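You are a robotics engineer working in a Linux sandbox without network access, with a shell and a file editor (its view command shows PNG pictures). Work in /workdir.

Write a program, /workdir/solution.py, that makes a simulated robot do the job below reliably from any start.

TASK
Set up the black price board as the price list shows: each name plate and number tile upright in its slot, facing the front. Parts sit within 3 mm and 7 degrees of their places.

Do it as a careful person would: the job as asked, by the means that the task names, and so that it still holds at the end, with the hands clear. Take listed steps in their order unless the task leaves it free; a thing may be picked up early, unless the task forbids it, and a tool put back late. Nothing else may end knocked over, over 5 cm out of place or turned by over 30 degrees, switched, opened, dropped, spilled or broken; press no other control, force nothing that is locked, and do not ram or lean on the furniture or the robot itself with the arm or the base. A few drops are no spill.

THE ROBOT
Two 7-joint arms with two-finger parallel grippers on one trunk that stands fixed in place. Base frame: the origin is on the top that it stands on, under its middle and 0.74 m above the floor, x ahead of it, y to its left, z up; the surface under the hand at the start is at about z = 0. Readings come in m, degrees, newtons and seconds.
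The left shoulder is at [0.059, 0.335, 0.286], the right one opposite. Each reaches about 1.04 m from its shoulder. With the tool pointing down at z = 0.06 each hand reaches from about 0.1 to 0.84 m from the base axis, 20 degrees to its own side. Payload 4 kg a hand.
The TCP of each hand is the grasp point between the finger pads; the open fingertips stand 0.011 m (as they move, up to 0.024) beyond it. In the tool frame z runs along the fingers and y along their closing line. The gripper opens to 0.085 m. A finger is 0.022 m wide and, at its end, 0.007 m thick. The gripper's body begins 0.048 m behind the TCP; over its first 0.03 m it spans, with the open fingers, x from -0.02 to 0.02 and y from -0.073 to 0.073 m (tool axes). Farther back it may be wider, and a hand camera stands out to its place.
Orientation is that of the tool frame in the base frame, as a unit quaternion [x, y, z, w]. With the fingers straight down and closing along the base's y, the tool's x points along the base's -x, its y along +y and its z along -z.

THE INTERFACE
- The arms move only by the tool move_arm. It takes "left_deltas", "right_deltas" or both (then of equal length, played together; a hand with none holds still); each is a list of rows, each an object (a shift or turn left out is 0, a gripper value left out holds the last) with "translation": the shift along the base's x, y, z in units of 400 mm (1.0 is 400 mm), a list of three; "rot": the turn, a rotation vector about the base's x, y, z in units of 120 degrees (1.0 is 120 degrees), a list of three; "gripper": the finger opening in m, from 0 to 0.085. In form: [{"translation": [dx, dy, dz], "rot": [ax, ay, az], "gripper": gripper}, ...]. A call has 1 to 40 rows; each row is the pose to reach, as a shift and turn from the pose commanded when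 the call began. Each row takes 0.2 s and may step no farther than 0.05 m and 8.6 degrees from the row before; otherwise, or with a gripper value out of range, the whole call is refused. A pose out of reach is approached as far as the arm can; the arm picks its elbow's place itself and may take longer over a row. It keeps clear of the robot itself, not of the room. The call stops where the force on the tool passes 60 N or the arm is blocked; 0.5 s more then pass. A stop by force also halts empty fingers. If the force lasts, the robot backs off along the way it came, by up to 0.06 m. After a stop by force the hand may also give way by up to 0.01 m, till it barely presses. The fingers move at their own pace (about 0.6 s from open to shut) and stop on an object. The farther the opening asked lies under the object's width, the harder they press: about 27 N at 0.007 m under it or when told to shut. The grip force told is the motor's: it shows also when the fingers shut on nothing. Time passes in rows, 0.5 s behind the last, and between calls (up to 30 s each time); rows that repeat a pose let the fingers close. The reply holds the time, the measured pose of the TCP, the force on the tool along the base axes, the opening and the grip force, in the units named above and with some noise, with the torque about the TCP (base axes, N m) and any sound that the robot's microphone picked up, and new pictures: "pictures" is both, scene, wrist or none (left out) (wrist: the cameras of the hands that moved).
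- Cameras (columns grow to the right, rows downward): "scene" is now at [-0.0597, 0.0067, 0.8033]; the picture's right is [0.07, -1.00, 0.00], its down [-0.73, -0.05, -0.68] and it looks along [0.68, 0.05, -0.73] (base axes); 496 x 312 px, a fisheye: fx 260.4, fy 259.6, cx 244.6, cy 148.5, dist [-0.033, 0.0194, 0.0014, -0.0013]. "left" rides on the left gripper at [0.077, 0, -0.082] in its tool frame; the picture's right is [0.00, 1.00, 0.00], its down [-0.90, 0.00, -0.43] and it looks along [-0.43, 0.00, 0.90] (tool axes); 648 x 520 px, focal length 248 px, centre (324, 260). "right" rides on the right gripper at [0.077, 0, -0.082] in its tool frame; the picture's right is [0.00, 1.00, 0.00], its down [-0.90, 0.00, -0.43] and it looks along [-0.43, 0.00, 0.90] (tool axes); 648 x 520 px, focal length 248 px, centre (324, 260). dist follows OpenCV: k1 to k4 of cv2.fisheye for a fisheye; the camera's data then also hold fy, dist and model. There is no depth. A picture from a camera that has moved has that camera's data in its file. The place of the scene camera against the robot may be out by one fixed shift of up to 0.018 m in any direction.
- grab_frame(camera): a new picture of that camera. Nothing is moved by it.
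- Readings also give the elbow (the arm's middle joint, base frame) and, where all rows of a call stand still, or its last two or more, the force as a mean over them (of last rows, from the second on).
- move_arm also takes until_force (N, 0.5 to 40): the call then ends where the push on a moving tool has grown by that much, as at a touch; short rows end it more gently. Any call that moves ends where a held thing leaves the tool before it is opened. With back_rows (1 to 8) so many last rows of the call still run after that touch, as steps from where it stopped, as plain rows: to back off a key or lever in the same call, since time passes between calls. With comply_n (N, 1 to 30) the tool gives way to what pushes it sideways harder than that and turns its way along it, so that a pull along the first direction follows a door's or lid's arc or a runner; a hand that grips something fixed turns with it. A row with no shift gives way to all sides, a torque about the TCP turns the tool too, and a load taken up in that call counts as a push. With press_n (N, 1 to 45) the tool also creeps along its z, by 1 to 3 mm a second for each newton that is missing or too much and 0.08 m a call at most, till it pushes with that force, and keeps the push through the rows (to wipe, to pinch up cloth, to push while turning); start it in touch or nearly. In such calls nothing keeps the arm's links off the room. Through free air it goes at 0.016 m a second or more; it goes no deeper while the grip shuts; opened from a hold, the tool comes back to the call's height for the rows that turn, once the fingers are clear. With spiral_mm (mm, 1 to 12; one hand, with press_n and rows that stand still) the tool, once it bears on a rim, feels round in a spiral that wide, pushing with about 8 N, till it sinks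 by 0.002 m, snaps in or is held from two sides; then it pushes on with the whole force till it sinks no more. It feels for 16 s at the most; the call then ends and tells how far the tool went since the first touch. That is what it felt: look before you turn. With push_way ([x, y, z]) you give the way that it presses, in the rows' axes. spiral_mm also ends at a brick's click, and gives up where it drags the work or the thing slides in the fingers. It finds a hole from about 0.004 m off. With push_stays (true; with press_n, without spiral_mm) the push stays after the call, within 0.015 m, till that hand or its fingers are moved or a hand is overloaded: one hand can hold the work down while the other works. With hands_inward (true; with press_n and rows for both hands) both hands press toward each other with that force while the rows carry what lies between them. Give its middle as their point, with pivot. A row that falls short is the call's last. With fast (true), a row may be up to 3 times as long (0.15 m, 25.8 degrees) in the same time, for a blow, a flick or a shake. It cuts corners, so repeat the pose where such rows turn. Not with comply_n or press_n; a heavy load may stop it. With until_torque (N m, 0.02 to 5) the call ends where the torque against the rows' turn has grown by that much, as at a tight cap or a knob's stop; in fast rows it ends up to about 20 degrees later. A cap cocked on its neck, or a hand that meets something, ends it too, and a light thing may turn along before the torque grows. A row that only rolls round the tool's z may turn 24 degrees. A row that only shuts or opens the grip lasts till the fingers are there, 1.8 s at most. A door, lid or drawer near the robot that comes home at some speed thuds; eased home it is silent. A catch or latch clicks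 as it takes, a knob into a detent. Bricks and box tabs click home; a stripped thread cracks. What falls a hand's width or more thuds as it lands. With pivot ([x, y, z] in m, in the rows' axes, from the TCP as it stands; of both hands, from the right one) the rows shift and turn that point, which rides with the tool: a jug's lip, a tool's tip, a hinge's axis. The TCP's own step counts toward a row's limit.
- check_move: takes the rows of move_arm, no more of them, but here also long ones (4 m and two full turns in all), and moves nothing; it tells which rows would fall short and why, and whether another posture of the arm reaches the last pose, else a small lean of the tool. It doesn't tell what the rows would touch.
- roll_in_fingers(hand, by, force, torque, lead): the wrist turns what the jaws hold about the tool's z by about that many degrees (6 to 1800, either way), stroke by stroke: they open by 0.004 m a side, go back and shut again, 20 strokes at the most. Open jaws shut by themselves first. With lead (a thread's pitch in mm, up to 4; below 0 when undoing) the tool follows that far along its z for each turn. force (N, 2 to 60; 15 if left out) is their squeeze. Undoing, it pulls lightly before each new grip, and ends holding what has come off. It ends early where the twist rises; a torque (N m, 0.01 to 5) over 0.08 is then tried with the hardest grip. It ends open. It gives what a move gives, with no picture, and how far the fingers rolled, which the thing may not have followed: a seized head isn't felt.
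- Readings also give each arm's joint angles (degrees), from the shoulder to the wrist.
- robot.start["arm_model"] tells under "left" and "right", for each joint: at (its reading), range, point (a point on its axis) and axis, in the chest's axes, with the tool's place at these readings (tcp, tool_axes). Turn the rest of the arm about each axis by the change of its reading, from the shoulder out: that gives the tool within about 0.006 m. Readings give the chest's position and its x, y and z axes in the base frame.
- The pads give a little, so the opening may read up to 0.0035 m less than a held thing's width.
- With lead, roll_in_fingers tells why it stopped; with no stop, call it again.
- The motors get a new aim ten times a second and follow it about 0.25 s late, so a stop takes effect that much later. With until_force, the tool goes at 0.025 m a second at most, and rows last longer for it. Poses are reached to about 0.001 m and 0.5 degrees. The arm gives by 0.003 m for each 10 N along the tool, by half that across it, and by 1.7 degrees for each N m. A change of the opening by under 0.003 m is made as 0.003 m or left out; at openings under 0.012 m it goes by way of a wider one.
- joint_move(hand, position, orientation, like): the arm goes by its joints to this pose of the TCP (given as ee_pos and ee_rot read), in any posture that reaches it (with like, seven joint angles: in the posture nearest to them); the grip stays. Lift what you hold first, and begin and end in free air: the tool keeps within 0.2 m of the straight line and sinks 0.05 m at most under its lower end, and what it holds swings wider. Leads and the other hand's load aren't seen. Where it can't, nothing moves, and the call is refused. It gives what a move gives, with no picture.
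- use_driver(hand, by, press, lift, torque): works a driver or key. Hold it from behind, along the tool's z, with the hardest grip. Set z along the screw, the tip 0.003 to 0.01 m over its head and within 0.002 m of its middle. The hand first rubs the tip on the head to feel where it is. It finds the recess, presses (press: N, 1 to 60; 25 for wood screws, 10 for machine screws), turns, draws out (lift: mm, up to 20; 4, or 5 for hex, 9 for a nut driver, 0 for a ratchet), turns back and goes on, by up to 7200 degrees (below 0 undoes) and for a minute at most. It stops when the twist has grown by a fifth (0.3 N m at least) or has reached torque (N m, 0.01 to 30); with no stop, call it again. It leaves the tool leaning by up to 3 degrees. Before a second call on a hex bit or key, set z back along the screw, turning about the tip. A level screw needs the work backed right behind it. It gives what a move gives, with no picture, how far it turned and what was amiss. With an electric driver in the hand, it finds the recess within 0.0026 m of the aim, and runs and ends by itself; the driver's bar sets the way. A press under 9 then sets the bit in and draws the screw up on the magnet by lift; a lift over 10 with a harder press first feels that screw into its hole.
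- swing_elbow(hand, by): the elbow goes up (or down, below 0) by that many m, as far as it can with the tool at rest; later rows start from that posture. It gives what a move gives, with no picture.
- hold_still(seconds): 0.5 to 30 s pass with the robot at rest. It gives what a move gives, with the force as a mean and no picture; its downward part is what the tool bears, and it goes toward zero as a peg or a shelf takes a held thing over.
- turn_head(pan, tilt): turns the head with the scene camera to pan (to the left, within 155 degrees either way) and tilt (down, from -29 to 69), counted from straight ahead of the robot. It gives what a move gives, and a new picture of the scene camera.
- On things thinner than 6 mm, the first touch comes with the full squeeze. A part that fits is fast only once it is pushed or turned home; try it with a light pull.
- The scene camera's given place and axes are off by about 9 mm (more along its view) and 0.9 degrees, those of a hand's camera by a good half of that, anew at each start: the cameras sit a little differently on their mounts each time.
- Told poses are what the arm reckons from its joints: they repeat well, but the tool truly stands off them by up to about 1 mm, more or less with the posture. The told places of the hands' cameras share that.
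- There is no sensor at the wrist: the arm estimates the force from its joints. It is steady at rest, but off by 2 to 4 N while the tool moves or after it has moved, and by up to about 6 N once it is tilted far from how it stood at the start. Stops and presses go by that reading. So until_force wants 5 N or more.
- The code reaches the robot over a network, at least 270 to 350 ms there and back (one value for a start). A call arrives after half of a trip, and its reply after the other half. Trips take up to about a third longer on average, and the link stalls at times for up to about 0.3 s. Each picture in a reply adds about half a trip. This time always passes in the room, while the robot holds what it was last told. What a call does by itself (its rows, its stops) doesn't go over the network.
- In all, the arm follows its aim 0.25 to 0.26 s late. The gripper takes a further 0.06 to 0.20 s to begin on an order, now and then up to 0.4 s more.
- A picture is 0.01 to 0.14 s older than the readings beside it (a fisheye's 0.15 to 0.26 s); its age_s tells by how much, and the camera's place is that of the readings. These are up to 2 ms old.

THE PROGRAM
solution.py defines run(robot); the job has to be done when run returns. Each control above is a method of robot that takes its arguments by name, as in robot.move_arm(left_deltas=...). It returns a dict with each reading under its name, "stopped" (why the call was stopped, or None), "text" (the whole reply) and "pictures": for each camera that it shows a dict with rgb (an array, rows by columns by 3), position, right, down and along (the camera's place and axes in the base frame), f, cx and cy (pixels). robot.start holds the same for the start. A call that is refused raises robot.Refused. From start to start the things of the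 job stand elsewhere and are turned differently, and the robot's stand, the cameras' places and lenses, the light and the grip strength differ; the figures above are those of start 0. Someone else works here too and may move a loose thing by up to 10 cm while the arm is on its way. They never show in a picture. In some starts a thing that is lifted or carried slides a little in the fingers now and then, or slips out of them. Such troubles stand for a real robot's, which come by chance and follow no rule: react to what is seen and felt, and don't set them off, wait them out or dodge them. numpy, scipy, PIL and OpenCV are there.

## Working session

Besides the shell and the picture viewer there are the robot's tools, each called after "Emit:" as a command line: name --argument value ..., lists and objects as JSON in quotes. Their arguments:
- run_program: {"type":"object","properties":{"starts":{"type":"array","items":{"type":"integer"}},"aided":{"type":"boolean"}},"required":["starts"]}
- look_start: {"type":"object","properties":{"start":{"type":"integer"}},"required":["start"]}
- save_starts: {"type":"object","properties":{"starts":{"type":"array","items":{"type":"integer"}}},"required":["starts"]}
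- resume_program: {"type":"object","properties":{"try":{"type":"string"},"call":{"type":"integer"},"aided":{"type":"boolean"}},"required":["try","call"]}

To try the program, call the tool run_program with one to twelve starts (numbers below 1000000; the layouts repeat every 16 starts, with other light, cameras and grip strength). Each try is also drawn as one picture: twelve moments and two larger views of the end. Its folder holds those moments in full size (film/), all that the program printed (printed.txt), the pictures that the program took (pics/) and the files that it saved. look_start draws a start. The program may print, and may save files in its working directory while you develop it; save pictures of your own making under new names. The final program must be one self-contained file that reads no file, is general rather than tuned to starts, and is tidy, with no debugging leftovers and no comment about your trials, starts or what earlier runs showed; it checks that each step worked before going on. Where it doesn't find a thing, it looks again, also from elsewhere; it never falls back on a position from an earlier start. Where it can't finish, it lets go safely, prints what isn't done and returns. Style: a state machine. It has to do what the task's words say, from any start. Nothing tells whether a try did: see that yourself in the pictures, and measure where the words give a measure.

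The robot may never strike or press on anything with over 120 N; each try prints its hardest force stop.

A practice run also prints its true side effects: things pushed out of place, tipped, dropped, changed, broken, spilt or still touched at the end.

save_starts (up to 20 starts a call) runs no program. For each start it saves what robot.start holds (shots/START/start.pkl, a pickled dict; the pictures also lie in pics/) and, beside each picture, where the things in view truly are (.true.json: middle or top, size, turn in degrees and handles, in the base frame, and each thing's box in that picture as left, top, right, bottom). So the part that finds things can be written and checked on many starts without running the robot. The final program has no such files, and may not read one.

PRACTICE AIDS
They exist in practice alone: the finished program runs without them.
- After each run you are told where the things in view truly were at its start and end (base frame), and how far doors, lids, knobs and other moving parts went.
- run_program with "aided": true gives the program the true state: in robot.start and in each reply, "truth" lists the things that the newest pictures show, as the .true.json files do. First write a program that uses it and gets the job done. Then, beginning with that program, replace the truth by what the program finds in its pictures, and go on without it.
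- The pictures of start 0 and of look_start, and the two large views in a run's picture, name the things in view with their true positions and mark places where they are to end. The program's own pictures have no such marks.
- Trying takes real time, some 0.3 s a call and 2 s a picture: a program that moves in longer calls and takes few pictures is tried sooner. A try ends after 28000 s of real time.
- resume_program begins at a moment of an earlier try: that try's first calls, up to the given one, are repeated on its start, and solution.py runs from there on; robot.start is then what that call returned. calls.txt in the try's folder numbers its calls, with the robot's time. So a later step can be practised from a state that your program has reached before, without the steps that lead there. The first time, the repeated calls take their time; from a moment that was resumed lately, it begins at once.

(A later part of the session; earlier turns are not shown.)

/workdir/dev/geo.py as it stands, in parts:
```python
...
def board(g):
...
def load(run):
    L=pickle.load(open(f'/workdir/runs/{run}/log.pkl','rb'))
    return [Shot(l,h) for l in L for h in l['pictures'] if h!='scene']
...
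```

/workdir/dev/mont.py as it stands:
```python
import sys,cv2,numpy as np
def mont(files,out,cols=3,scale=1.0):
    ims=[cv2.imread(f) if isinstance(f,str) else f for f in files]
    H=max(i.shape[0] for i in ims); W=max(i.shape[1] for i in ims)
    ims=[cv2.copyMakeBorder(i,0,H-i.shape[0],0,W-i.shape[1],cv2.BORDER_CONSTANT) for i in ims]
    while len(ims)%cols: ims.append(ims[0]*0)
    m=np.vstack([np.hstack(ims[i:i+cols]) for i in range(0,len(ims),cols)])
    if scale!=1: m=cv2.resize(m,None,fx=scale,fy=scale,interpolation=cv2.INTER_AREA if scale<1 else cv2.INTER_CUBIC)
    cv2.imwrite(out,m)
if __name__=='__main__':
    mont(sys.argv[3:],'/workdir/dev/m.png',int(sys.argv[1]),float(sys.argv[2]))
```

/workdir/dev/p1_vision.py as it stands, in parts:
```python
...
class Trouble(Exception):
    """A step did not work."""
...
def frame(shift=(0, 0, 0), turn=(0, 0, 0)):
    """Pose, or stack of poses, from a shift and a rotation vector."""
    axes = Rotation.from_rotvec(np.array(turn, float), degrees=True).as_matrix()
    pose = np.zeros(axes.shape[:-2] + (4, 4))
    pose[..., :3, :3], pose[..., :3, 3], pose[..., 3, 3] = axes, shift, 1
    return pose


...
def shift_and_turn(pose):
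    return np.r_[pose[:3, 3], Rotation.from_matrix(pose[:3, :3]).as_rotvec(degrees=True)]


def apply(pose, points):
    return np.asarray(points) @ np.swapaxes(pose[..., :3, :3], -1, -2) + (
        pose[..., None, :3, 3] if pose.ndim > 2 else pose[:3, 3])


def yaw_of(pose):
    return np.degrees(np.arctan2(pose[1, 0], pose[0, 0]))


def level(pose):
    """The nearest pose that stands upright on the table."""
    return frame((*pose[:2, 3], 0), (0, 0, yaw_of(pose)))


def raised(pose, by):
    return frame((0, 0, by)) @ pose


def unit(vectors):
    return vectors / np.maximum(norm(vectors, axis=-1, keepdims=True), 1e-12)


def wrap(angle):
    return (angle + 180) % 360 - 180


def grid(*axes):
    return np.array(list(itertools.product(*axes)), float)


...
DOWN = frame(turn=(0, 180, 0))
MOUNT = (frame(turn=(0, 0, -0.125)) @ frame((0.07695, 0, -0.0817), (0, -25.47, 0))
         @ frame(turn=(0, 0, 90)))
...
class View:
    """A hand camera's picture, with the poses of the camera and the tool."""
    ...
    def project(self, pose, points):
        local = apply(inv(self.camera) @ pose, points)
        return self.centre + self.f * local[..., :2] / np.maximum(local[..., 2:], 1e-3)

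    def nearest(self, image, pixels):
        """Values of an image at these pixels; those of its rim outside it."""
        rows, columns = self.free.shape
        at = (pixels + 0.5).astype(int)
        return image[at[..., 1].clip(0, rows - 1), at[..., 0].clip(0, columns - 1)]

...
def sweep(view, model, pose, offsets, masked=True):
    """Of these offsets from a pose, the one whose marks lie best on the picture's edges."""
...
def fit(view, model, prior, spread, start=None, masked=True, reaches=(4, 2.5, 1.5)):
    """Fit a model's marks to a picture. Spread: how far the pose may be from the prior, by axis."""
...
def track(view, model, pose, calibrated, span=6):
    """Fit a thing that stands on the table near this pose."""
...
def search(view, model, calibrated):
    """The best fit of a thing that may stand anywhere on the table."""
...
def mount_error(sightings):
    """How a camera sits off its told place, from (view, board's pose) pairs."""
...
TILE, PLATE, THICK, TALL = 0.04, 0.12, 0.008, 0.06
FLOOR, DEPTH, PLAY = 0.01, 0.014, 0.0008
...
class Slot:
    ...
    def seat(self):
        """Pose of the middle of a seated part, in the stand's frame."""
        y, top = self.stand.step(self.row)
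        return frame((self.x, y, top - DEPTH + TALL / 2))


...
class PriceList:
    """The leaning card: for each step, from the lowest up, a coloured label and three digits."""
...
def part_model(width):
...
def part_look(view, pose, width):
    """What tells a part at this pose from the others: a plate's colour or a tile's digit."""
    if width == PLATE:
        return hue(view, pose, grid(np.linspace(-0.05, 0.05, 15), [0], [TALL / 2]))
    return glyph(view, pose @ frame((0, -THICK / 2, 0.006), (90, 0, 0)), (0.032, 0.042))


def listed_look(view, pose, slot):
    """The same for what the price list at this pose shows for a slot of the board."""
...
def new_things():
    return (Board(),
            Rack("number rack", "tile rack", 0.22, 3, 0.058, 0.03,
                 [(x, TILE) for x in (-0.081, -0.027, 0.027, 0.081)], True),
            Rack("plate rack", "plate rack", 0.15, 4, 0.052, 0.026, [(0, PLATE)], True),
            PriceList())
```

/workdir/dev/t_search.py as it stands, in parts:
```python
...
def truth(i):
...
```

```bash
cd /workdir/dev && cat > p2_arm.py <<'E'


# ---------------------------------------------------------------- arms

OPEN, SHUT = 0.024, 0.0
PASS, CARRY = 0.19, 0.23  # heights of the TCP at which an empty and a loaded hand clear the stands


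def heading(tool):
    """How far a tool that points about downward is turned about the vertical."""
    _, _, z, w = Rotation.from_matrix((tool @ DOWN)[:3, :3]).as_quat()
    return np.degrees(2 * np.arctan2(z, w))


def at_least(pose, height):
    return raised(pose, max(0, height - pose[2, 3]))


def gap(pose, other):
    """Distance and angle between two poses."""
    six = shift_and_turn(inv(pose) @ other)
    return np.array([norm(six[:3]), norm(six[3:])])


def course(start, goal, turn=None, pace=0.04, arch=0.0):
    """Tool poses, a row apart, from start to goal, with this turn about the vertical."""
    if turn is None:
        turn = wrap(heading(goal) - heading(start))
    first, last = (shift_and_turn(frame(turn=(0, 0, -heading(pose))) @ pose @ DOWN)[3:] for pose in (start, goal))
    shift = goal[:3, 3] - start[:3, 3]
    count = 1 + int(max((norm(shift) + 3 * arch) / pace, (abs(turn) + norm(last - first)) / 8))
    shares = np.linspace(0, 1, count + 1)[1:, None]
    places = start[:3, 3] + shares * shift + np.sin(np.pi * shares) * (0, 0, arch)
    return (frame(places, (heading(start) + shares * turn) * (0, 0, 1))
            @ frame(turn=first + shares * (last - first)) @ DOWN)


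class Arm:
    UPPER_ARM, FOREARM, HAND = 0.4208, 0.3143, 0.3095

    def __init__(self, robot, side):
        self.robot, self.side, self.reading = robot, side, robot.start
        self.sign = 1 if side == "left" else -1
        self.shoulder = np.add(robot.start["chest position"], robot.start["arm_model"][side]["point"][1])
        self.mount_error, self.calibrated = np.eye(4), False
        self.view = View(robot.start["pictures"][side], self.mount_error)

    @property
    def pose(self):
        turn = Rotation.from_quat(self.reading[f"{self.side}_ee_rot"]).as_rotvec(degrees=True)
        return frame(self.reading[f"{self.side}_ee_pos"], turn)

    @property
    def width(self):
        return self.reading[f"{self.side}_width"]

    @property
    def roll(self):
        return self.reading[f"{self.side}_joint angles"][6]

    def posture(self, tool):
        """With the elbow up: the wrist's distance and bearing from the shoulder, its bend and its roll."""
        wrist = apply(tool, (0, 0, -self.HAND)) - self.shoulder
        stretch, along = norm(wrist), unit(wrist)
        out = (self.UPPER_ARM ** 2 - self.FOREARM ** 2 + stretch ** 2) / (2 * stretch)
        elbow = out * along + np.sqrt(max(self.UPPER_ARM ** 2 - out ** 2, 0)) * unit((0, 0, 1) - along[2] * along)
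        forearm = unit(wrist - elbow)
        x, y, z = forearm @ tool[:3, :3]
        angles = np.arctan2((wrist[1], np.hypot(x, y), -self.sign * y), (wrist[0], z, x))
        return stretch, *np.degrees(angles)

    def strain(self, tool):
        """0 for an easy pose, about 1 for one at a limit of the arm."""
        stretch, bearing, bend, roll = self.posture(tool)
        excess = ((0.34 - stretch) / 0.09, (stretch - 0.65) / 0.08, (abs(bearing) - 100) / 50,
                  (bend - 85) / 30, (20 - bend) / 20, (abs(roll) - 115) / 55)
        return np.sum(np.maximum(excess, 0) ** 2)

    def turn_between(self, start, goal, roll):
        """The turn about the vertical that keeps the last joint, now at roll, off its stop."""
        (_, before, _, _), (_, after, _, final) = self.posture(start), self.posture(goal)
        rough = wrap(after - before) - self.sign * (final - roll)
        return rough + wrap(heading(goal) - heading(start) - rough)

    def rows(self, poses):
        now = self.pose
        return [{"translation": ((pose[:3, 3] - now[:3, 3]) / 0.4).tolist(),
                 "rot": (shift_and_turn(pose @ inv(now))[3:] / 120).tolist()} for pose in poses]

    def can_follow(self, *goals):
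        """Whether the arm reaches these poses one after the other."""
        poses, roll = [self.pose], self.roll
        for goal in goals:
            poses += list(course(poses[-1], goal, self.turn_between(poses[-1], goal, roll))[::-5][::-1])
            roll = self.posture(goal)[3]
        try:
            reply = self.robot.check_move(**{f"{self.side}_deltas": self.rows(poses[1:])})
        except self.robot.Refused:
            return False
        return "fall short" not in reply["text"]

    def play(self, poses, **options):
        """Run through these poses. Tells whether that went without a stop."""
        for first in range(0, len(poses), 20):
            rows = self.rows(poses[first:first + 20])
            self.reading = self.robot.move_arm(**{f"{self.side}_deltas": rows}, **options)
            if self.reading["stopped"]:
                return False
        return True

    def expect(self, goal):
        if np.any(gap(self.pose, goal) > (0.005, 2)):
            raise Trouble(f"the {self.side} hand did not get where it should")

    def feel_to(self, goal, pace=0.005, force=8):
        """A straight move that ends at a touch. Tells whether it went without one."""
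        return self.play(course(self.pose, goal, pace=pace), until_force=force)

    def settle(self, goal):
        """Go to a pose nearby, as exactly as the arm can."""
        for _ in range(4):
            if np.all(gap(self.pose, goal) < (0.00025, 0.2)):
                return
            self.feel_to(goal)
        self.expect(goal)

    def rise(self, height):
        if self.pose[2, 3] < height - 0.005:
            goal = at_least(self.pose, height)
            self.play(course(self.pose, goal, pace=0.02))
            self.expect(goal)

    def set_grip(self, opening):
        rows = [{"gripper": opening}] + 2 * [{}]
        self.reading = self.robot.move_arm(**{f"{self.side}_deltas": rows})

    def look(self):
        self.view = View(self.robot.grab_frame(camera=self.side)["pictures"][self.side], self.mount_error)
        return self.view
E
cat > p3_job.py <<'E'


# ---------------------------------------------------------------- the job

SURE = 0.65  # least quality of a fit that counts as having found a thing
LOOKOUTS = ((0.3, 0.33), (0.3, -0.33), (0.3, 0), (0.55, 0), (0.3, 0.52), (0.3, -0.52),
            (0.5, 0.3), (0.5, -0.3), (0.18, 0.18), (0.18, -0.18))


def grip_on(side, lean):
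    """The tool's pose in the frame of a part that it holds by the top, camera to the left (0) or right (180)."""
    return frame((0, 0, TALL / 2 - 0.01), (0, lean, 0)) @ frame((0, 0, 0.012), (0, 0, side)) @ DOWN


def eye(place, toward, yaw):
    """The tool's pose with the camera at this place and the fingers pointing this way."""
    swing = np.cross((0, 0, -1), unit(toward))
    turned = frame(turn=unit(swing) * np.degrees(np.arcsin(norm(swing)))) @ frame(turn=(0, 0, yaw)) @ DOWN
    return frame(place) @ turned @ frame(-MOUNT[:3, 3])


@dataclass(eq=False)
class Transfer:
    """A part's way from its rack to the board."""
    source: Slot
    target: Slot
    arm: Arm = None
    grip: np.ndarray = None
    failures: int = 0

    def tool_at(self, slot, shift=(0, 0, 0)):
        """The tool's pose with the part seated in this slot, or so far off its seat."""
        return slot.stand.pose @ frame(shift) @ slot.seat @ self.grip


class State(Enum):
    SURVEY = auto()
    CALIBRATE = auto()
    READ = auto()
    CHOOSE = auto()
    APPROACH = auto()
    PICK = auto()
    CARRY = auto()
    AIM = auto()
    INSERT = auto()
    RELEASE = auto()
    INSPECT = auto()
    DONE = auto()


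class Job:
    """Each state has a method of its name, which checks its step and returns the next state."""

    def __init__(self, robot):
        self.robot = robot
        self.arms = [Arm(robot, "left"), Arm(robot, "right")]
        self.things = self.board, self.number_rack, self.plate_rack, self.price_list = new_things()
        self.wanted = {}
        self.queue = []
        self.transfer = None
        self.failures = 0

    def run(self):
        state = State.SURVEY
        while state is not State.DONE:
            try:
                state = getattr(self, state.name.lower())()
            except (Trouble, self.robot.Refused) as trouble:
                print(f"{state.name}: {trouble}")
                state = self.recover(state)
        for arm in self.arms:
            self.park(arm)

    def recover(self, state):
        self.failures += 1
        if self.failures > 6:
            return State.DONE
        if state in (State.SURVEY, State.CALIBRATE, State.READ, State.INSPECT):
            return state
        arm = self.transfer.arm
        if state in (State.APPROACH, State.PICK):
            arm.set_grip(OPEN)
            return State.APPROACH
        if state is not State.RELEASE and self.holds(arm):
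            return State.CARRY
        arm.set_grip(OPEN)
        return State.CHOOSE

    # ---- moving about

    def list_clearance(self, tool):
        """How far the hand, with a part in it, stays off the price list."""
        if self.price_list.pose is None:
            return tool[2, 3] - 0.33
        x, _, z = lowest = apply(inv(self.price_list.pose), tool[:3, 3] - (0, 0, 0.06))
        return max(abs(x) - 0.28, apply(inv(PriceList.CARD), lowest)[2] - 0.07, z - 0.27)

    def travel(self, arm, goal, height=PASS):
        """Rise clear of the stands and go to a pose above them, arching over the price list."""
        arm.rise(height)
        turn = arm.turn_between(arm.pose, goal, arm.roll)
        enough = min(0.02, self.list_clearance(arm.pose), self.list_clearance(goal)) - 0.005
        for arch in (0, 0.04, 0.08, 0.12, 0.16):
            poses = course(arm.pose, goal, turn, arch=arch)
            if min(map(self.list_clearance, poses)) >= enough:
                break
        arm.play(poses)
        arm.expect(goal)

    def park(self, arm):
        goal = frame((0.2, arm.sign * 0.64, 0.36), (0, 0, -arm.sign * 115)) @ DOWN
        if gap(arm.pose, goal)[0] > 0.02:
            self.travel(arm, goal)

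    def make_room(self, arm):
        for other in self.arms:
            if other is not arm:
                self.park(other)

    @staticmethod
    def holds(arm):
        return abs(arm.width - THICK) < 0.0036

    # ---- looking

    def look_at(self, middle, size, slant, distance, arms=None):
        """Look at a level rectangle from this far, the line of sight slanting by this (x, y) from the vertical."""
        toward = unit(np.array([*slant, -1.0]))
        place = middle[:3, 3] - distance * toward
        points = grid(*np.outer(size, np.linspace(-0.5, 0.5, 4)), [0])
        choices = []
        for arm, yaw, share in itertools.product(arms or self.arms, range(0, 360, 15), (0, 0.5, 1)):
            tool, view = eye(place, toward * (share, share, 1), yaw), arm.view
            pixels = view.project(view.told @ inv(tool @ MOUNT) @ middle, points)
            hidden = 1 - view.nearest(view.free, pixels).mean()
            low = max(0, PASS - tool[2, 3], -self.list_clearance(tool))
            way = gap(arm.pose, tool) @ (0.2, 0.0005)
            choices.append((arm.strain(tool) + 3 * hidden + 50 * low + way, arm, at_least(tool, PASS)))
        for _, arm, tool in sorted(choices, key=lambda choice: choice[0])[:12]:
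            self.make_room(arm)
            if arm.can_follow(at_least(arm.pose, PASS), tool):
                self.travel(arm, tool)
                arm.look()
                break
        return arm

    def sight(self, arm, thing):
        """Renew a thing's pose from the arm's last picture. Tells whether it shows there."""
        model, fits = thing.model(), []
        if thing.pose is not None:
            fits.append(track(arm.view, model, thing.pose, arm.calibrated))
        if not fits or fits[0].quality < 0.8:
            fits += filter(None, [search(arm.view, model, arm.calibrated)])
        best = max(fits, key=lambda found: found.quality, default=None)
        if best is None or best.quality < SURE:
            return False
        thing.pose = best.pose
        return True

    def locate(self, thing, arms=None):
        """Look for a thing from high up: where it was last seen, and then all over the table."""
        last = [] if thing.pose is None else [thing.pose[:2, 3]]
        for x, y in last + list(LOOKOUTS):
            arm = self.look_at(frame((x, y, 0.05)), (0.3, 0.3), (0.4 * (x > 0.45), 0), 0.45, arms)
            for other in self.things:
                if other.pose is None and other is not thing:
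                    self.sight(arm, other)
            if self.sight(arm, thing):
                return
        raise Trouble(f"the {thing.name} is not to be seen")

    def front_views(self, thing, height, size, distance):
        """Pictures of a thing's front, each from elsewhere."""
        for slant in ((0, 0.65), (0.3, 0.55), (-0.3, 0.55), (0, 0.45), (0, 0.85)):
            middle = raised(level(thing.pose), height)
            arm = self.look_at(middle, size, middle[:2, :2] @ slant, distance)
            if self.sight(arm, thing):
                yield arm.view
            else:
                self.locate(thing)

    def part_fit(self, view, guess, width, spread):
        """Fit a part near this pose; spread: how far it may be off along its x and z, and turned about its y."""
        model, (along, up, turn) = part_model(width), spread
        steps = np.linspace(-1, 1, 13)
        start = sweep(view, model, guess, grid(steps * 0.003, steps * 0.003, [0], [0], [0], [0]), False)
        start = sweep(view, model, start, grid(steps * along, [0], steps * up, [0], steps * turn, [0]), False)
        return fit(view, model, guess, (along, 0.002, up, 0.7, turn, 0.7), start, False, (2.5, 1.5, 1.5))

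    # ---- the states

    def survey(self):
        for arm, thing in itertools.product(self.arms, self.things):
            if thing.pose is None:
                self.sight(arm, thing)
        for arm in self.arms:
            arm.set_grip(OPEN)
        for thing in reversed(self.things):
            if thing.pose is None:
                self.locate(thing)
        return State.CALIBRATE

    def calibrate(self):
        """Find how each camera sits on its hand, from pictures of the board in several postures."""
        for arm in self.arms:
            if arm.calibrated:
                continue
            self.make_room(arm)
            sightings = []
            for roll, along, lean in ((-100, 0.06, 0), (-50, -0.06, 18), (0, 0, 0), (50, 0.06, 18), (100, -0.06, 0)):
                middle = apply(self.board.pose, (along, 0, 0.05))
                outward = unit((middle - arm.shoulder) * (1, 1, 0))
                choices = []
                for tilt in (lean, lean + 15, -lean):
                    toward = outward * np.sin(np.radians(tilt)) - (0, 0, np.cos(np.radians(tilt)))
                    yaw = 180 + np.degrees(np.arctan2(outward[1], outward[0])) + roll
                    choices.append(at_least(eye(middle - 0.26 * toward, toward, yaw), PASS))
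                tool = min(choices, key=lambda tool: arm.strain(tool) - 50 * min(0, self.list_clearance(tool)))
                if not arm.can_follow(tool):
                    continue
                self.travel(arm, tool)
                arm.look()
                if self.sight(arm, self.board):
                    sightings.append((arm.view, self.board.pose))
                else:
                    self.locate(self.board, [arm])
                    sightings = []
            if len(sightings) < 3:
                raise Trouble(f"the {arm.side} camera has seen too little of the board")
            error = mount_error(sightings)
            places = [view.told @ error @ inv(view.camera) @ pose for view, pose in sightings]
            if any(np.any(gap(place, places[-1]) > (0.002, 0.8)) for place in places):
                raise Trouble(f"the {arm.side} camera's pictures of the board disagree")
            arm.mount_error, arm.calibrated, self.board.pose = error, True, places[-1]
        return State.READ

    def read(self):
        """Match what the list shows for each slot with a part in the racks."""
        view = next(self.front_views(self.price_list, 0.14, (0.4, 0.2), 0.36), None)
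        if view is None:
            raise Trouble("the price list cannot be read")
        self.wanted = {slot: listed_look(view, self.price_list.pose, slot) for slot in self.board.slots}
        self.queue = self.match(self.plate_rack) + self.match(self.number_rack)
        return State.CHOOSE

    def match(self, rack):
        width = rack.slots[0].width
        targets = [slot for slot in self.board.slots if slot.width == width and not slot.filled]
        sources = [slot for slot in rack.slots if slot.filled]
        wanted = np.array([self.wanted[slot] for slot in targets])
        likeness = np.zeros((len(targets), len(sources)))
        for view in self.front_views(rack, 0.07, (rack.width, rack.rows * rack.run), 0.27):
            looks = np.array([part_look(view, rack.pose @ slot.seat, width) for slot in sources])
            likeness = np.maximum(likeness, wanted @ looks.T)
            rows, columns = linear_sum_assignment(likeness, maximize=True)
            chosen = likeness[rows, columns]
            if chosen.min() > 0.86 and np.all(chosen > likeness.max(1) - 0.06):
                return [Transfer(sources[column], targets[row]) for row, column in zip(rows, columns)]
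        raise Trouble(f"the parts in the {rack.name} cannot be matched with the list")

    def choose(self):
        if not self.queue:
            return State.INSPECT
        self.transfer = self.queue.pop(0)
        return State.APPROACH

    def plan_grip(self):
        """Choose the hand and the grip that strain the arm least and show the part to its camera."""
        transfer, choices = self.transfer, []
        for arm, side, lean in itertools.product(self.arms, (0, 180), range(-24, 25, 8)):
            transfer.grip = grip = grip_on(side, lean)
            pick, place = transfer.tool_at(transfer.source), transfer.tool_at(transfer.target)
            way = [at_least(pick, PASS), pick, at_least(pick, CARRY), at_least(place, CARRY), place]
            end_hidden = abs((grip @ MOUNT)[0, 3]) < transfer.source.width / 2 + 0.01
            cost = (max(map(arm.strain, way)) + 0.5 * (lean / 24) ** 2 + 0.5 * end_hidden
                    + gap(arm.pose, pick) @ (0.1, 0.0002))
            choices.append((cost, arm, grip, way))
        for _, transfer.arm, transfer.grip, way in sorted(choices, key=lambda choice: choice[0])[:12]:
            self.make_room(transfer.arm)
            if transfer.arm.can_follow(at_least(transfer.arm.pose, PASS), *way):
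                return
        raise Trouble("no hand reaches both the part and its slot")

    def approach(self):
        """Bring a hand above the part and see that the rack still stands there."""
        self.plan_grip()
        arm, source = self.transfer.arm, self.transfer.source
        self.travel(arm, at_least(self.transfer.tool_at(source), PASS))
        arm.look()
        if not self.sight(arm, source.stand):
            self.locate(source.stand)
            raise Trouble(f"the {source.stand.name} was not where it had been")
        if np.any(gap(arm.pose, at_least(self.transfer.tool_at(source), PASS)) > (0.008, 3)):
            return State.APPROACH
        return State.PICK

    def pick(self):
        transfer = self.transfer
        arm, source = transfer.arm, transfer.source
        arm.feel_to(transfer.tool_at(source, (0, 0, 0.03)))
        arm.look()
        if not self.sight(arm, source.stand):
            raise Trouble(f"the {source.stand.name} was not where it had been")
        arm.expect(transfer.tool_at(source, (0, 0, 0.03)))
        if not arm.feel_to(transfer.tool_at(source)):
            raise Trouble("the fingers met something above the part")
        arm.settle(transfer.tool_at(source))
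        arm.set_grip(SHUT)
        if not self.holds(arm):
            raise Trouble("the fingers shut on no part")
        source.filled = False
        arm.play(course(arm.pose, raised(arm.pose, DEPTH + 0.004), pace=0.005))
        return State.CARRY

    def carry(self):
        """Bring the part above its slot and see that the board still stands there."""
        arm, target = self.transfer.arm, self.transfer.target
        self.travel(arm, at_least(self.transfer.tool_at(target), CARRY), CARRY)
        if not self.holds(arm):
            raise Trouble("the part has slipped out of the fingers")
        arm.look()
        if not self.sight(arm, target.stand):
            self.locate(target.stand, [arm])
            raise Trouble(f"the {target.stand.name} was not where it had been")
        if np.any(gap(arm.pose, at_least(self.transfer.tool_at(target), CARRY)) > (0.008, 3)):
            return State.CARRY
        return State.AIM

    def aim(self):
        """Just in front of the slot, measure both the slot and the part's place in the fingers in one picture."""
        transfer = self.transfer
        arm, target = transfer.arm, transfer.target
        before = transfer.tool_at(target, (0, -0.016, DEPTH + 0.012))
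        arm.play(course(arm.pose, at_least(before, arm.pose[2, 3])))
        if not arm.feel_to(before):
            raise Trouble("the part met something above its slot")
        view = arm.look()
        if not self.sight(arm, target.stand):
            raise Trouble(f"the {target.stand.name} was not where it had been")
        arm.expect(transfer.tool_at(target, (0, -0.016, DEPTH + 0.012)))
        part = self.part_fit(view, view.tool @ inv(transfer.grip), target.width, (0.004, 0.003, 3))
        if part.quality < 0.4:
            raise Trouble("the part does not show between the fingers")
        transfer.grip = inv(part.pose) @ view.tool
        return State.INSERT

    def insert(self):
        transfer = self.transfer
        arm, target = transfer.arm, transfer.target
        arm.feel_to(transfer.tool_at(target, (0, 0, DEPTH + 0.008)))
        arm.settle(transfer.tool_at(target, (0, 0, DEPTH + 0.004)))
        arm.feel_to(transfer.tool_at(target, (0, 0, -0.001)), pace=0.0025, force=6)
        if arm.pose[2, 3] - transfer.tool_at(target)[2, 3] > DEPTH / 2:
            raise Trouble("the part met the slot's rim")
        return State.RELEASE

    def release(self):
        arm, target = self.transfer.arm, self.transfer.target
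        arm.set_grip(OPEN)
        target.filled = True
        arm.rise(PASS)
        view = arm.look()
        self.sight(arm, target.stand)
        part = self.part_fit(view, target.stand.pose @ target.seat, target.width, (0.002, 0.002, 1))
        return State.CHOOSE

    def inspect(self):
        for view in self.front_views(self.board, 0.07, (0.36, 0.18), 0.3):
            likeness = [self.wanted[slot] @ part_look(view, self.board.pose @ slot.seat, slot.width)
                        for slot in self.board.slots]
            print(np.round(likeness, 2))
            break
        return State.DONE


def run(robot):
    Job(robot).run()
E
cat > p9_debug.py <<'E'


# ==== DEBUG (development builds only)
import time as _time
np.set_printoptions(precision=2, suppress=True, linewidth=200)
_log = open("debug.txt", "w")
def _say(*a):
    print(*a, file=_log, flush=True)
def _mm(p):
    s = shift_and_turn(p); return np.r_[s[:3] * 1000, s[3:]]
class _Spy:
    def __init__(s, robot):
        s.r, s.start, s.Refused, s.n, s.truth = robot, robot.start, robot.Refused, 0, {}
    def __getattr__(s, name):
        def call(**kw):
            out = getattr(s.r, name)(**kw); s.n += 1
            side = [h for h in ("left", "right") if h + "_deltas" in kw or kw.get("hand") == h]
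            if name == "check_move": _say(f"  #{s.n} check", side, out["text"][:200].replace("\n", " | "))
            elif name == "grab_frame":
                _say(f"  #{s.n} pic", kw["camera"]); s.truth = {t["name"]: t for t in out.get("truth", [])}
            else:
                for h in side:
                    _say(f"  #{s.n} t={out['time_s']}", name[:4], h, len(kw.get(h + "_deltas", [])), out[h + "_ee_pos"], "w", out[h + "_width"], "F", out[h + "_contact_force"], "j", np.round(out[h + "_joint angles"]).astype(int), (out["stopped"] or "")[:150], [f"{k}: {v}" for k, v in out.items() if "sound" in k or "heard" in k or "micro" in k] or "")
            return out
        return call
def _wrap(owner, name, after):
    old = getattr(owner, name) if not isinstance(owner, dict) else owner[name]
    def new(*a, **k):
        out = old(*a, **k); after(out, *a, **k); return out
    if isinstance(owner, dict): owner[name] = new
    else: setattr(owner, name, new)
_G = globals()
_wrap(_G, "track", lambda f, *a, **k: _fits.append(f.quality))
_fits = []
def _after_sight(ok, job, arm, thing):
    t = job.robot.truth.get(thing.name); e = ""
    if t and ok: e = _mm(inv(frame((*t["centre"][:2], 0), (0, 0, t["yaw"]))) @ thing.pose)
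    _say("   sight", thing.name, ok, f"q0={_fits[0]:.2f} qmax={max(_fits):.2f} n={len(_fits)}" if _fits else "", np.r_[thing.pose[:2, 3] * 1000, yaw_of(thing.pose)] if ok else "", e); _fits.clear()
_wrap(Job, "sight", _after_sight)
_wrap(Job, "part_fit", lambda f, job, view, guess, *a, **k: _say("   part q=%.2f" % f.quality, f.matched.sum(), len(f.marks), _mm(inv(guess) @ f.pose)))
_wrap(_G, "mount_error", lambda e, S: _say("   mount", _mm(e), "resid", np.array([gap(v.told @ e @ inv(v.camera) @ p, S[-1][0].told @ e @ inv(S[-1][0].camera) @ S[-1][1]) * (1000, 1) for v, p in S]).ravel()))
_wrap(_G, "linear_sum_assignment", lambda o, m, **k: _say("   chosen", o[1], m[o], "\n   runner", np.array([np.delete(r, c).max() for r, c in zip(m, o[1])])))
_wrap(Arm, "feel_to", lambda ok, arm, goal, **k: _say("      err", _mm(inv(goal) @ arm.pose)))
_wrap(Job, "plan_grip", lambda o, job: _say("   grip", job.transfer.arm.side, _mm(job.transfer.grip @ DOWN)))
for _s in State:
    if hasattr(Job, _s.name.lower()):
        def _mk(old, s=_s):
            def new(job):
                t = job.transfer
                _say(s.name, f"cpu={_time.process_time():.0f}", (t.source.row, t.source.x, "->", t.target.row, t.target.x) if t and s.name == "APPROACH" else "")
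                try: return old(job)
                except Exception as e: _say("TROUBLE", s.name, repr(e)[:300]); raise
            return new
        setattr(Job, _s.name.lower(), _mk(getattr(Job, _s.name.lower())))
def run(robot):
    Job(_Spy(robot)).run()
E
cat > build.sh <<'E'
#!/bin/sh
# build.sh [final]
cd /workdir/dev
cat p1_vision.py p2_arm.py p3_job.py > sol.py
if [ "$1" = final ]; then cp sol.py ../solution.py; else cat sol.py p9_debug.py > ../solution.py; fi
python3 -m py_compile ../solution.py && wc -l ../solution.py
E
chmod +x build.sh && ./build.sh && cat > t_plan.py <<'E'
import pickle,json
from sol import *
from t_search import truth
np.set_printoptions(precision=2,suppress=True,linewidth=200)
class R:
    class Refused(Exception): pass
for i in range(16):
    R.start=pickle.load(open(f'/workdir/shots/{i}/start.pkl','rb')); T=truth(i); job=Job(R)
    if i==0: print([ (a.posture(a.pose),a.roll) for a in job.arms])
    for th in job.things: th.pose=T.get(th.name)
    job.make_room=lambda arm:None
    for a in job.arms: a.can_follow=lambda *g:True
    B=job.board.slots; N=job.number_rack.slots; P=job.plate_rack.slots; line=f'{i:2d}'
    for s,t in[(P[2],B[0]),(P[3],B[4]),(P[0],B[8]),(N[6],B[1]),(N[4],B[2]),(N[0],B[3]),(N[10],B[5]),(N[3],B[6]),(N[7],B[7]),(N[9],B[9]),(N[5],B[10]),(N[11],B[11])]:
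        tr=job.transfer=Transfer(s,t); job.plan_grip(); g=tr.grip
        pick,place=tr.tool_at(s),tr.tool_at(t); way=[pick,at_least(pick,CARRY),at_least(place,CARRY),place]
        side=(g@MOUNT)[0,3]>0; lean=np.degrees(np.arcsin(-g[0,2]))*(1 if side else -1)
        cl=min(map(job.list_clearance,course(way[1],way[2]))) if job.price_list.pose is not None else 1
        line+=f" {tr.arm.side[0]}{'+' if side else '-'}{lean:3.0f}/{max(map(tr.arm.strain,way)):.1f}{'!' if cl<.0 else ' '}"
    print(line)
E
python3 t_plan.py
```

```text
1082 ../solution.py
[((np.float64(0.4969196630342228), np.float64(-16.731293788535574), np.float64(77.61949692616462), np.float64(163.12286312726755)), 159.1), ((np.float64(0.5444444291489143), np.float64(39.39993426761244), np.float64(83.36063295868122), np.float64(140.70625741761089)), 137.9)]
 0 r-  0/0.0  r-  0/0.0  r+  8/0.3  r-  0/0.1  r- -8/0.7  r-  0/0.6  l+  0/0.0  r-  0/0.0  r-  0/0.0  l+  8/0.1  r- -8/0.2  l+ -8/0.0 
 1 r-  0/0.0  r-  0/0.0  l- 24/0.3  r-  0/0.3  l+ -8/0.8  l- 24/0.8  l+  0/0.1  r-  0/0.1  r-  0/0.2  l+  0/0.1  r--16/0.0  r-  0/0.0 
 2 r-  0/0.1  r-  0/0.0  r+ 24/0.3  l+  8/0.1  l+  0/0.2  l- 24/0.4  l+  0/0.0  r-  0/0.1  l+  0/0.0  l+  0/0.0  l+  0/0.2  l+  0/0.0 
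 3 r+ 16/0.3  r-  0/0.1  r+ 24/0.2  l+  0/0.0  l+  8/0.3  l+ 16/0.9  l+  0/0.0  l+  8/0.0  l+  0/0.0  l+  0/0.0  r- -8/0.1  l+ -8/0.0 
 4 r-  8/0.2  r-  0/0.0  l+  0/0.0  l-  8/0.4  l-  8/0.2  l- 16/0.2  l-  8/0.0  l- 24/0.1  l- 16/0.2  l-  8/0.0  l-  8/0.0  l- 16/0.0 
 5 r-  8/0.1  r-  0/0.0  l+  0/0.0  l+  8/0.0  l+  0/0.0  l+  8/0.0  l+  0/0.0  l+  0/0.1  l+  0/0.0  l+  0/0.0  l+  0/0.0  l+  0/0.0!
 6 r+  8/0.2  r+  8/0.0  r+ 16/0.0  l+  0/0.0  l+  0/0.6  r- 16/1.0  l+  0/0.0  r-  8/0.1  r-  0/0.2  r-  0/0.0  r-  0/0.0  r-  0/0.0 
 7 l+  0/0.3  r-  0/0.0  l- 16/0.5  r--16/0.2  l+ -8/0.2  l- 24/0.2  l+  0/0.0  r- -8/0.0  r- -8/0.2  l+  0/0.0  l-  8/0.4  l+  0/0.0 
 8 r+  0/0.5  r+  8/0.1  r+ 16/0.0  l+  8/0.1  l+  8/1.1  r- 16/2.1  l+  0/0.0  l+  0/0.5  l+ -8/0.5  r-  0/0.0  r-  0/0.1  r-  0/0.1 
 9 r-  0/0.0  r-  0/0.0  r+ 16/0.5  l+  0/0.2  l+  0/0.0  l+ -8/0.6  l+  0/0.0  r-  8/0.0  l+  0/0.1  l+  0/0.0  r- -8/0.0  r-  0/0.0 
10 r+  8/0.3  r-  0/0.0  r+ 24/0.5  l+  8/0.1  r-  8/1.3  r- 16/1.4  l+  0/0.1  l+  0/0.3  l+ -8/0.4  r-  0/0.0  r-  0/0.0  r-  0/0.0 
11 r+ 24/0.5  r+ 16/0.3  r+ 16/0.5  l+  0/0.0  l+  0/0.1  r-  0/0.6  l+  0/0.0  l+  0/0.0  l+  0/0.0  l+  0/0.0  l+  0/0.0  l+  0/0.0 
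12 r+  0/1.1  r+  0/0.4  r+  8/0.4  l+  0/0.1  l+  0/0.7  l+  0/2.5  l+  0/0.0  l+  0/0.1  l+ -8/0.1  l+  0/0.0  l+  0/0.4  l+-16/0.0 
13 r-  0/0.0  r-  0/0.0  r+ 16/0.3  l+  0/0.0  l+  0/0.0  l+  0/0.2  l+  0/0.0  l+  0/0.0  l+ -8/0.0  l+  0/0.0  l+  0/0.0  l+ -8/0.0 
14 r-  0/0.0  r-  0/0.0  l- 24/0.2  r- -8/0.0  r--16/0.4  r- -8/0.4  l+  0/0.0  r-  0/0.0  r-  0/0.0  l+  8/0.0  r- -8/0.2  l+ -8/0.0 
15 r-  0/0.0  r-  0/0.0  r+ 24/0.2  r-  8/0.0  r-  0/0.5  r-  0/0.6  l+  0/0.0  r-  0/0.0  r-  0/0.0  l+  0/0.0  r-  0/0.0  r-  0/0.0 
```

```bash
cd /workdir/dev && wc -l p1_vision.py p2_arm.py p3_job.py p9_debug.py ../solution.py
cat > t_plan2.py <<'E'
import pickle,json
from sol import *
from t_search import truth
np.set_printoptions(precision=2,suppress=True,linewidth=200)
class R:
    class Refused(Exception): pass
for i,si,ti in((8,0,3),(12,0,3),(10,0,3),(10,4,2),(6,0,3),(8,4,2)):
    R.start=pickle.load(open(f'/workdir/shots/{i}/start.pkl','rb')); T=truth(i); job=Job(R)
    for th in job.things: th.pose=T.get(th.name)
    s,t=job.number_rack.slots[si],job.board.slots[ti]; tr=Transfer(s,t); out=[]
    for arm,side,lean in itertools.product(job.arms,(0,180),range(-32,33,8)):
        tr.grip=grip_on(side,lean); pick,place=tr.tool_at(s),tr.tool_at(t); way=[pick,at_least(pick,CARRY),at_least(place,CARRY),place]
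        out.append((max(map(arm.strain,way)),arm.side,side,lean,[np.array(arm.posture(w)) for w in way]))
    print(i,pick[:3,3],place[:3,3])
    for o in sorted(out,key=lambda o:o[0])[:3]: print('  %.2f'%o[0],*o[1:4],*o[4])
E
python3 t_plan2.py
```

```text
  510 p1_vision.py
  139 p2_arm.py
  377 p3_job.py
   56 p9_debug.py
 1082 ../solution.py
 2164 total
8 [0.17 0.22 0.07] [ 0.21 -0.33  0.07]
  2.09 right 0 -16 [ 0.67 79.6  84.4   4.11] [  0.71  79.6  107.16   4.61] [ 0.31 31.17 67.56 43.61] [ 0.21 31.17 22.28 16.98]
  2.25 right 180 32 [  0.41  76.79   6.34 -30.75] [   0.46   76.79   22.29 -164.52] [  0.29 -51.45  71.85 -34.83] [  0.2  -51.45  29.96   4.64]
  2.80 right 0 -8 [ 0.63 79.29 69.38  4.42] [ 0.67 79.29 91.27  4.68] [ 0.3  19.64 64.11 57.7 ] [ 0.19 19.64 14.35 32.38]
12 [0.19 0.21 0.07] [ 0.16 -0.33  0.07]
  2.51 left 180 0 [  0.2  -42.49  11.26  57.51] [  0.31 -42.49  60.15  57.51] [  0.71 -81.59  93.13   9.41] [  0.67 -81.59  69.58   9.41]
  2.53 left 0 0 [   0.2   -42.49   11.26 -122.49] [   0.31  -42.49   60.15 -122.49] [   0.71  -81.59   93.13 -170.59] [   0.67  -81.59   69.58 -170.59]
  2.71 left 180 8 [  0.23 -53.02  19.54  29.95] [  0.32 -53.02  63.83  43.82] [  0.75 -82.18 117.46   9.37] [  0.71 -82.18  88.68   8.71]
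10 [0.14 0.23 0.07] [ 0.23 -0.29  0.07]
  1.39 right 0 -16 [ 0.66 84.5  83.17 11.62] [  0.7   84.5  105.61  12.99] [ 0.33 36.86 66.86 42.79] [ 0.23 36.86 25.14 21.01]
  1.98 right 0 -8 [ 0.62 83.62 68.62 12.54] [ 0.67 83.62 90.47 13.27] [ 0.32 26.96 63.02 55.29] [ 0.21 26.96 17.15 35.87]
  2.03 right 180 -16 [   0.66   84.5    83.17 -168.38] [   0.7    84.5   105.61 -167.01] [   0.33   36.86   66.86 -137.21] [   0.23   36.86   25.14 -158.99]
10 [0.2  0.24 0.1 ] [ 0.24 -0.25  0.07]
  1.26 right 0 -8 [ 0.64 78.49 74.74 17.65] [ 0.68 78.49 93.16 18.48] [ 0.33 37.28 63.2  45.4 ] [ 0.24 37.28 20.79 32.36]
  1.35 right 0 -16 [ 0.68 79.68 89.61 16.66] [  0.72  79.68 109.69  18.38] [ 0.35 44.82 67.83 35.75] [ 0.26 44.82 29.42 20.96]
  1.52 left 180 8 [  0.23 -43.21  28.57  30.07] [  0.32 -43.21  64.93  37.12] [  0.69 -74.38  95.27  19.69] [  0.65 -74.38  72.98  18.62]
6 [0.22 0.21 0.07] [ 0.27 -0.33  0.07]
  0.45 right 180 32 [  0.45  60.71  24.44 -68.97] [   0.49   60.71   39.99 -107.16] [  0.34 -35.44  70.47 -38.45] [  0.28 -35.44  38.5  -12.26]
  0.74 right 180 24 [   0.48   64.24   25.84 -101.56] [   0.52   64.24   46.76 -122.81] [  0.34 -28.32  66.27 -47.89] [  0.26 -28.32  31.47 -19.59]
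  0.97 right 0 -16 [ 0.65 77.75 79.67 27.81] [  0.69  77.75 101.51  30.91] [ 0.34 24.64 62.65 58.73] [ 0.25 24.64 24.75 31.75]
8 [0.23 0.22 0.1 ] [ 0.22 -0.28  0.07]
  1.11 left 180 8 [  0.26 -44.18  29.59  40.38] [  0.34 -44.18  62.82  48.31] [  0.72 -77.26 103.54  22.26] [  0.68 -77.26  79.08  20.98]
  1.25 right 0 -16 [ 0.68 74.65 89.29  8.96] [  0.71  74.65 109.06   9.88] [ 0.33 40.15 68.19 35.53] [ 0.24 40.15 26.63 18.29]
  1.34 left 180 0 [  0.24 -34.02  23.41  61.98] [  0.32 -34.02  59.15  61.98] [  0.68 -75.76  86.02  23.24] [  0.64 -75.76  63.83  23.24]
```

```bash
cd /workdir/dev && python3 - <<'E'
s=open('p3_job.py').read()
old=s[s.index('    def choose(self):'):s.index('    def approach(self):')]
new='''    def grips(self, source, target):
        """The ways to take a part from slot to slot, easiest first: (cost, arm, grip, key poses)."""
        choices = []
        for arm, side, lean in itertools.product(self.arms, (0, 180), range(-24, 25, 8)):
            grip = grip_on(side, lean)
            pick, place = (slot.stand.pose @ slot.seat @ grip for slot in (source, target))
            way = [at_least(pick, PASS), pick, at_least(pick, CARRY), at_least(place, CARRY), place]
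            end_hidden = abs((grip @ MOUNT)[0, 3]) < source.width / 2 + 0.01
            cost = (max(map(arm.strain, way)) + 0.4 * (lean / 24) ** 2 + 0.5 * end_hidden
                    + gap(arm.pose, pick) @ (0.2, 0.0002))
            choices.append((cost, arm, grip, way))
        return sorted(choices, key=lambda choice: choice[0])

    def choose(self):
        """Take up the next part. If no one grip suits both ends of its way, it stops over in a free slot."""
        if not self.queue:
            return State.INSPECT
        transfer = self.transfer = self.queue.pop(0)
        source, target = transfer.source, transfer.target
        costs = {target: self.grips(source, target)[0][0] - 0.7}
        for slot in self.board.slots:
            if costs[target] > 0.2 and slot is not target and slot.width == target.width and not slot.filled:
                costs[slot] = max(self.grips(source, slot)[0][0], self.grips(slot, target)[0][0])
        transfer.target = min(costs, key=costs.get)
        if transfer.target is not target:
            self.queue.insert(0, Transfer(transfer.target, target))
        return State.APPROACH

    def plan_grip(self):
        transfer = self.transfer
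        for _, transfer.arm, transfer.grip, way in self.grips(transfer.source, transfer.target)[:12]:
            self.make_room(transfer.arm)
            if transfer.arm.can_follow(at_least(transfer.arm.pose, PASS), *way):
                return
        raise Trouble("no hand reaches both the part and its slot")

'''
open('p3_job.py','w').write(s.replace(old,new))
s=open('t_plan.py').read()
s=s.replace('''    for s,t in[(P[2]''','''    job.queue=[Transfer(s,t) for s,t in[(P[2]''').replace('''(N[11],B[11])]:
        tr=job.transfer=Transfer(s,t); job.plan_grip(); g=tr.grip''','''(N[11],B[11])]]
    while job.queue:
        job.choose(); tr=job.transfer; s,t=tr.source,tr.target; job.plan_grip(); g=tr.grip; s.filled=False; t.filled=True''')
open('t_plan.py','w').write(s)
E
./build.sh && python3 t_plan.py
```

```text
1095 ../solution.py
[((np.float64(0.4969196630342228), np.float64(-16.731293788535574), np.float64(77.61949692616462), np.float64(163.12286312726755)), 159.1), ((np.float64(0.5444444291489143), np.float64(39.39993426761244), np.float64(83.36063295868122), np.float64(140.70625741761089)), 137.9)]
 0 r-  0/0.0  r-  0/0.0  r+ 16/0.2  r- -8/0.1  r- -8/0.7  r-  0/0.6  l+  8/0.0  r-  0/0.0  r-  0/0.0  l+  8/0.1  r--16/0.0  l+ -8/0.0 
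 1 r-  0/0.0  r-  0/0.0  l- 24/0.3  r-  0/0.3  l+ -8/0.8  r--24/0.0  l+  0/0.0  l+  8/0.1  r-  0/0.1  r-  0/0.2  l+  0/0.1  r--16/0.0  r-  0/0.0 
 2 r-  0/0.1  r-  0/0.0  r+ 24/0.3  l+  8/0.1  l+ -8/0.1  l- 24/0.4  l+  0/0.0  r-  0/0.1  l+  0/0.0  l+  0/0.0  l+  0/0.2  l+  0/0.0 
 3 r+ 16/0.3  r-  0/0.1  r+ 24/0.2  l+  0/0.0  l+ 16/0.2  r--16/0.0  l+  0/0.0  l+  0/0.0  l+  8/0.0  l+  0/0.0  l+  0/0.0  r- -8/0.1  l+ -8/0.0 
 4 r-  8/0.2  r-  0/0.0  l+  0/0.0  l-  8/0.4  l-  8/0.2  l- 16/0.2  l-  8/0.0  l- 24/0.1  l- 24/0.0  l-  8/0.0  l-  8/0.0  l- 16/0.0 
 5 r-  8/0.1  r-  0/0.0  l+  0/0.0  l+  8/0.0  l+  0/0.0  l+  8/0.0  l+  0/0.0  l+  0/0.1  l+  0/0.0  l+  0/0.0  l+  0/0.0  l+  0/0.0!
 6 r+  8/0.2  r+  8/0.0  r+ 16/0.0  l+  0/0.0  l+  0/0.6  r-  0/0.0  l+-16/0.0  l+  0/0.0  r-  8/0.1  r-  0/0.2  r-  0/0.0  r-  0/0.0  r-  0/0.0 
 7 l+  0/0.3  r-  0/0.0  l- 16/0.5  r--16/0.2  l+ -8/0.2  l- 24/0.2  l+  0/0.0  r- -8/0.0  r- -8/0.2  l+  0/0.0  l- 16/0.2  l+  0/0.0 
 8 r+  0/0.5  r+  8/0.1  r+ 16/0.0  l+  8/0.1  r-  0/0.0  l+ -8/0.0  r-  0/0.0  l+-16/0.0  l+  0/0.0  l+  0/0.5  l+ -8/0.5  r-  0/0.0  r-  8/0.0  r-  8/0.1 
 9 r-  0/0.0  r-  0/0.0  r+ 24/0.3  l+  0/0.2  l+  0/0.0  l+ -8/0.6  l+  0/0.0  r-  8/0.0  l+  0/0.1  l+  0/0.0  l+ -8/0.1  l+ -8/0.0 
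10 r+  8/0.3  r-  0/0.0  r+ 24/0.5  l+  8/0.1  r-  0/0.0  l+  0/0.0  r-  0/0.0  l+ -8/0.0  l+  0/0.1  r- 16/0.1  l+ -8/0.4  r-  0/0.0  r-  0/0.0  r-  0/0.0 
11 r+  8/0.0  l-  0/0.0  r+ 16/0.3  r+ 24/0.2  l+  0/0.0  l+  8/0.0  r-  0/0.6  l+  0/0.0  l+  0/0.0  l+  0/0.0  l+  0/0.0  l+  0/0.0  l+  0/0.0 
12 r+  8/0.1  l+  0/0.0  r+  0/0.4  r+ 16/0.2  l+  8/0.0  l+  0/0.7  r-  8/0.1  l+ -8/0.0  l+  0/0.0  l+  0/0.1  l+ -8/0.1  l+  0/0.0  l+  0/0.4  l+-16/0.0 
13 r-  0/0.0  r-  0/0.0  r+ 16/0.3  l+  0/0.0  l+  0/0.0  l+  0/0.2  l+  0/0.0  l+  0/0.0  l+ -8/0.0  l+  0/0.0  l+  0/0.0  l+ -8/0.0 
14 r-  0/0.0  r-  0/0.0  l- 24/0.2  r- -8/0.0  r--16/0.4  r- -8/0.4  l+  0/0.0  r-  0/0.0  r-  0/0.0  l+  8/0.0  r--16/0.0  l+ -8/0.0 
15 r-  0/0.0  r-  0/0.0  r+ 24/0.2  l+  8/0.1  r-  0/0.5  r-  0/0.6  l+  0/0.0  r-  0/0.0  r-  0/0.0  l+  0/0.0  r-  0/0.0  r-  0/0.0 
```

Emit:
run_program --starts '[0]' --aided true

```text
start 0: the program ran to its end; ended at 457 s after 274 calls; force stops 0; side effects: price digit4 is still touched; picture: runs/006_start0/film.png
truly, at the start (base frame, m): price board middle [0.347, -0.071, 0.062], turned -93.0 degrees; number zero tile middle [0.179, 0.314, 0.04], turned -58.0 degrees; number two tile middle [0.265, 0.177, 0.04], turned -58.0 degrees; number three tile middle [0.228, 0.345, 0.07], turned -58.0 degrees; number four tile middle [0.256, 0.299, 0.07], turned -58.0 degrees; number five tile middle [0.285, 0.253, 0.07], turned -58.0 degrees; number five tile middle [0.314, 0.208, 0.07], turned -58.0 degrees; number seven tile middle [0.306, 0.33, 0.1], turned -58.0 degrees; number eight tile middle [0.334, 0.284, 0.1], turned -58.0 degrees; number nine tile middle [0.363, 0.238, 0.1], turned -58.0 degrees; feta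 name plate middle [0.421, -0.387, 0.092], turned -90.0 degrees; gouda name plate middle [0.473, -0.387, 0.118], turned -90.0 degrees; brie name plate middle [0.317, -0.386, 0.04], turned -90.0 degrees; number six tile middle [0.277, 0.376, 0.1], turned -58.0 degrees; number rack middle [0.271, 0.276, 0.042], turned -58.0 degrees; number one tile middle [0.236, 0.222, 0.04], turned -58.0 degrees
truly, at the end (base frame, m): price board middle [0.347, -0.071, 0.062], turned -93.0 degrees; number zero tile middle [0.179, 0.314, 0.04], turned -58.0 degrees; number two tile middle [0.265, 0.177, 0.04], turned -58.0 degrees; number three tile middle [0.201, -0.642, 0.327], turned -65.0 degrees; number four tile middle [0.256, 0.299, 0.07], turned -58.0 degrees; number five tile middle [0.285, 0.253, 0.07], turned -58.0 degrees; number five tile middle [0.288, -0.086, 0.04], turned -93.0 degrees; number seven tile middle [0.306, 0.33, 0.1], turned -58.0 degrees; number eight tile middle [0.334, 0.284, 0.1], turned -58.0 degrees; number nine tile middle [0.363, 0.238, 0.1], turned -58.0 degrees; feta name plate middle [0.294, 0.03, 0.04], turned -93.0 degrees; gouda name plate middle [0.352, 0.027, 0.07], turned -93.0 degrees; brie name plate middle [0.409, 0.024, 0.1], turned -93.0 degrees; number six tile middle [0.277, 0.376, 0.1], turned -58.0 degrees; edam bar middle [0.293, 0.825, 0.038], turned -90.0 degrees; cheddar bar middle [0.359, 0.825, 0.038], turned -90.0 degrees
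PICK: the plate rack was not where it had been
INSERT: the part met the slot's rim
INSERT: the part met the slot's rim
INSERT: the part met the slot's rim
INSERT: the part met the slot's rim
INSERT: the part met the slot's rim
INSERT: the part met the slot's rim
```

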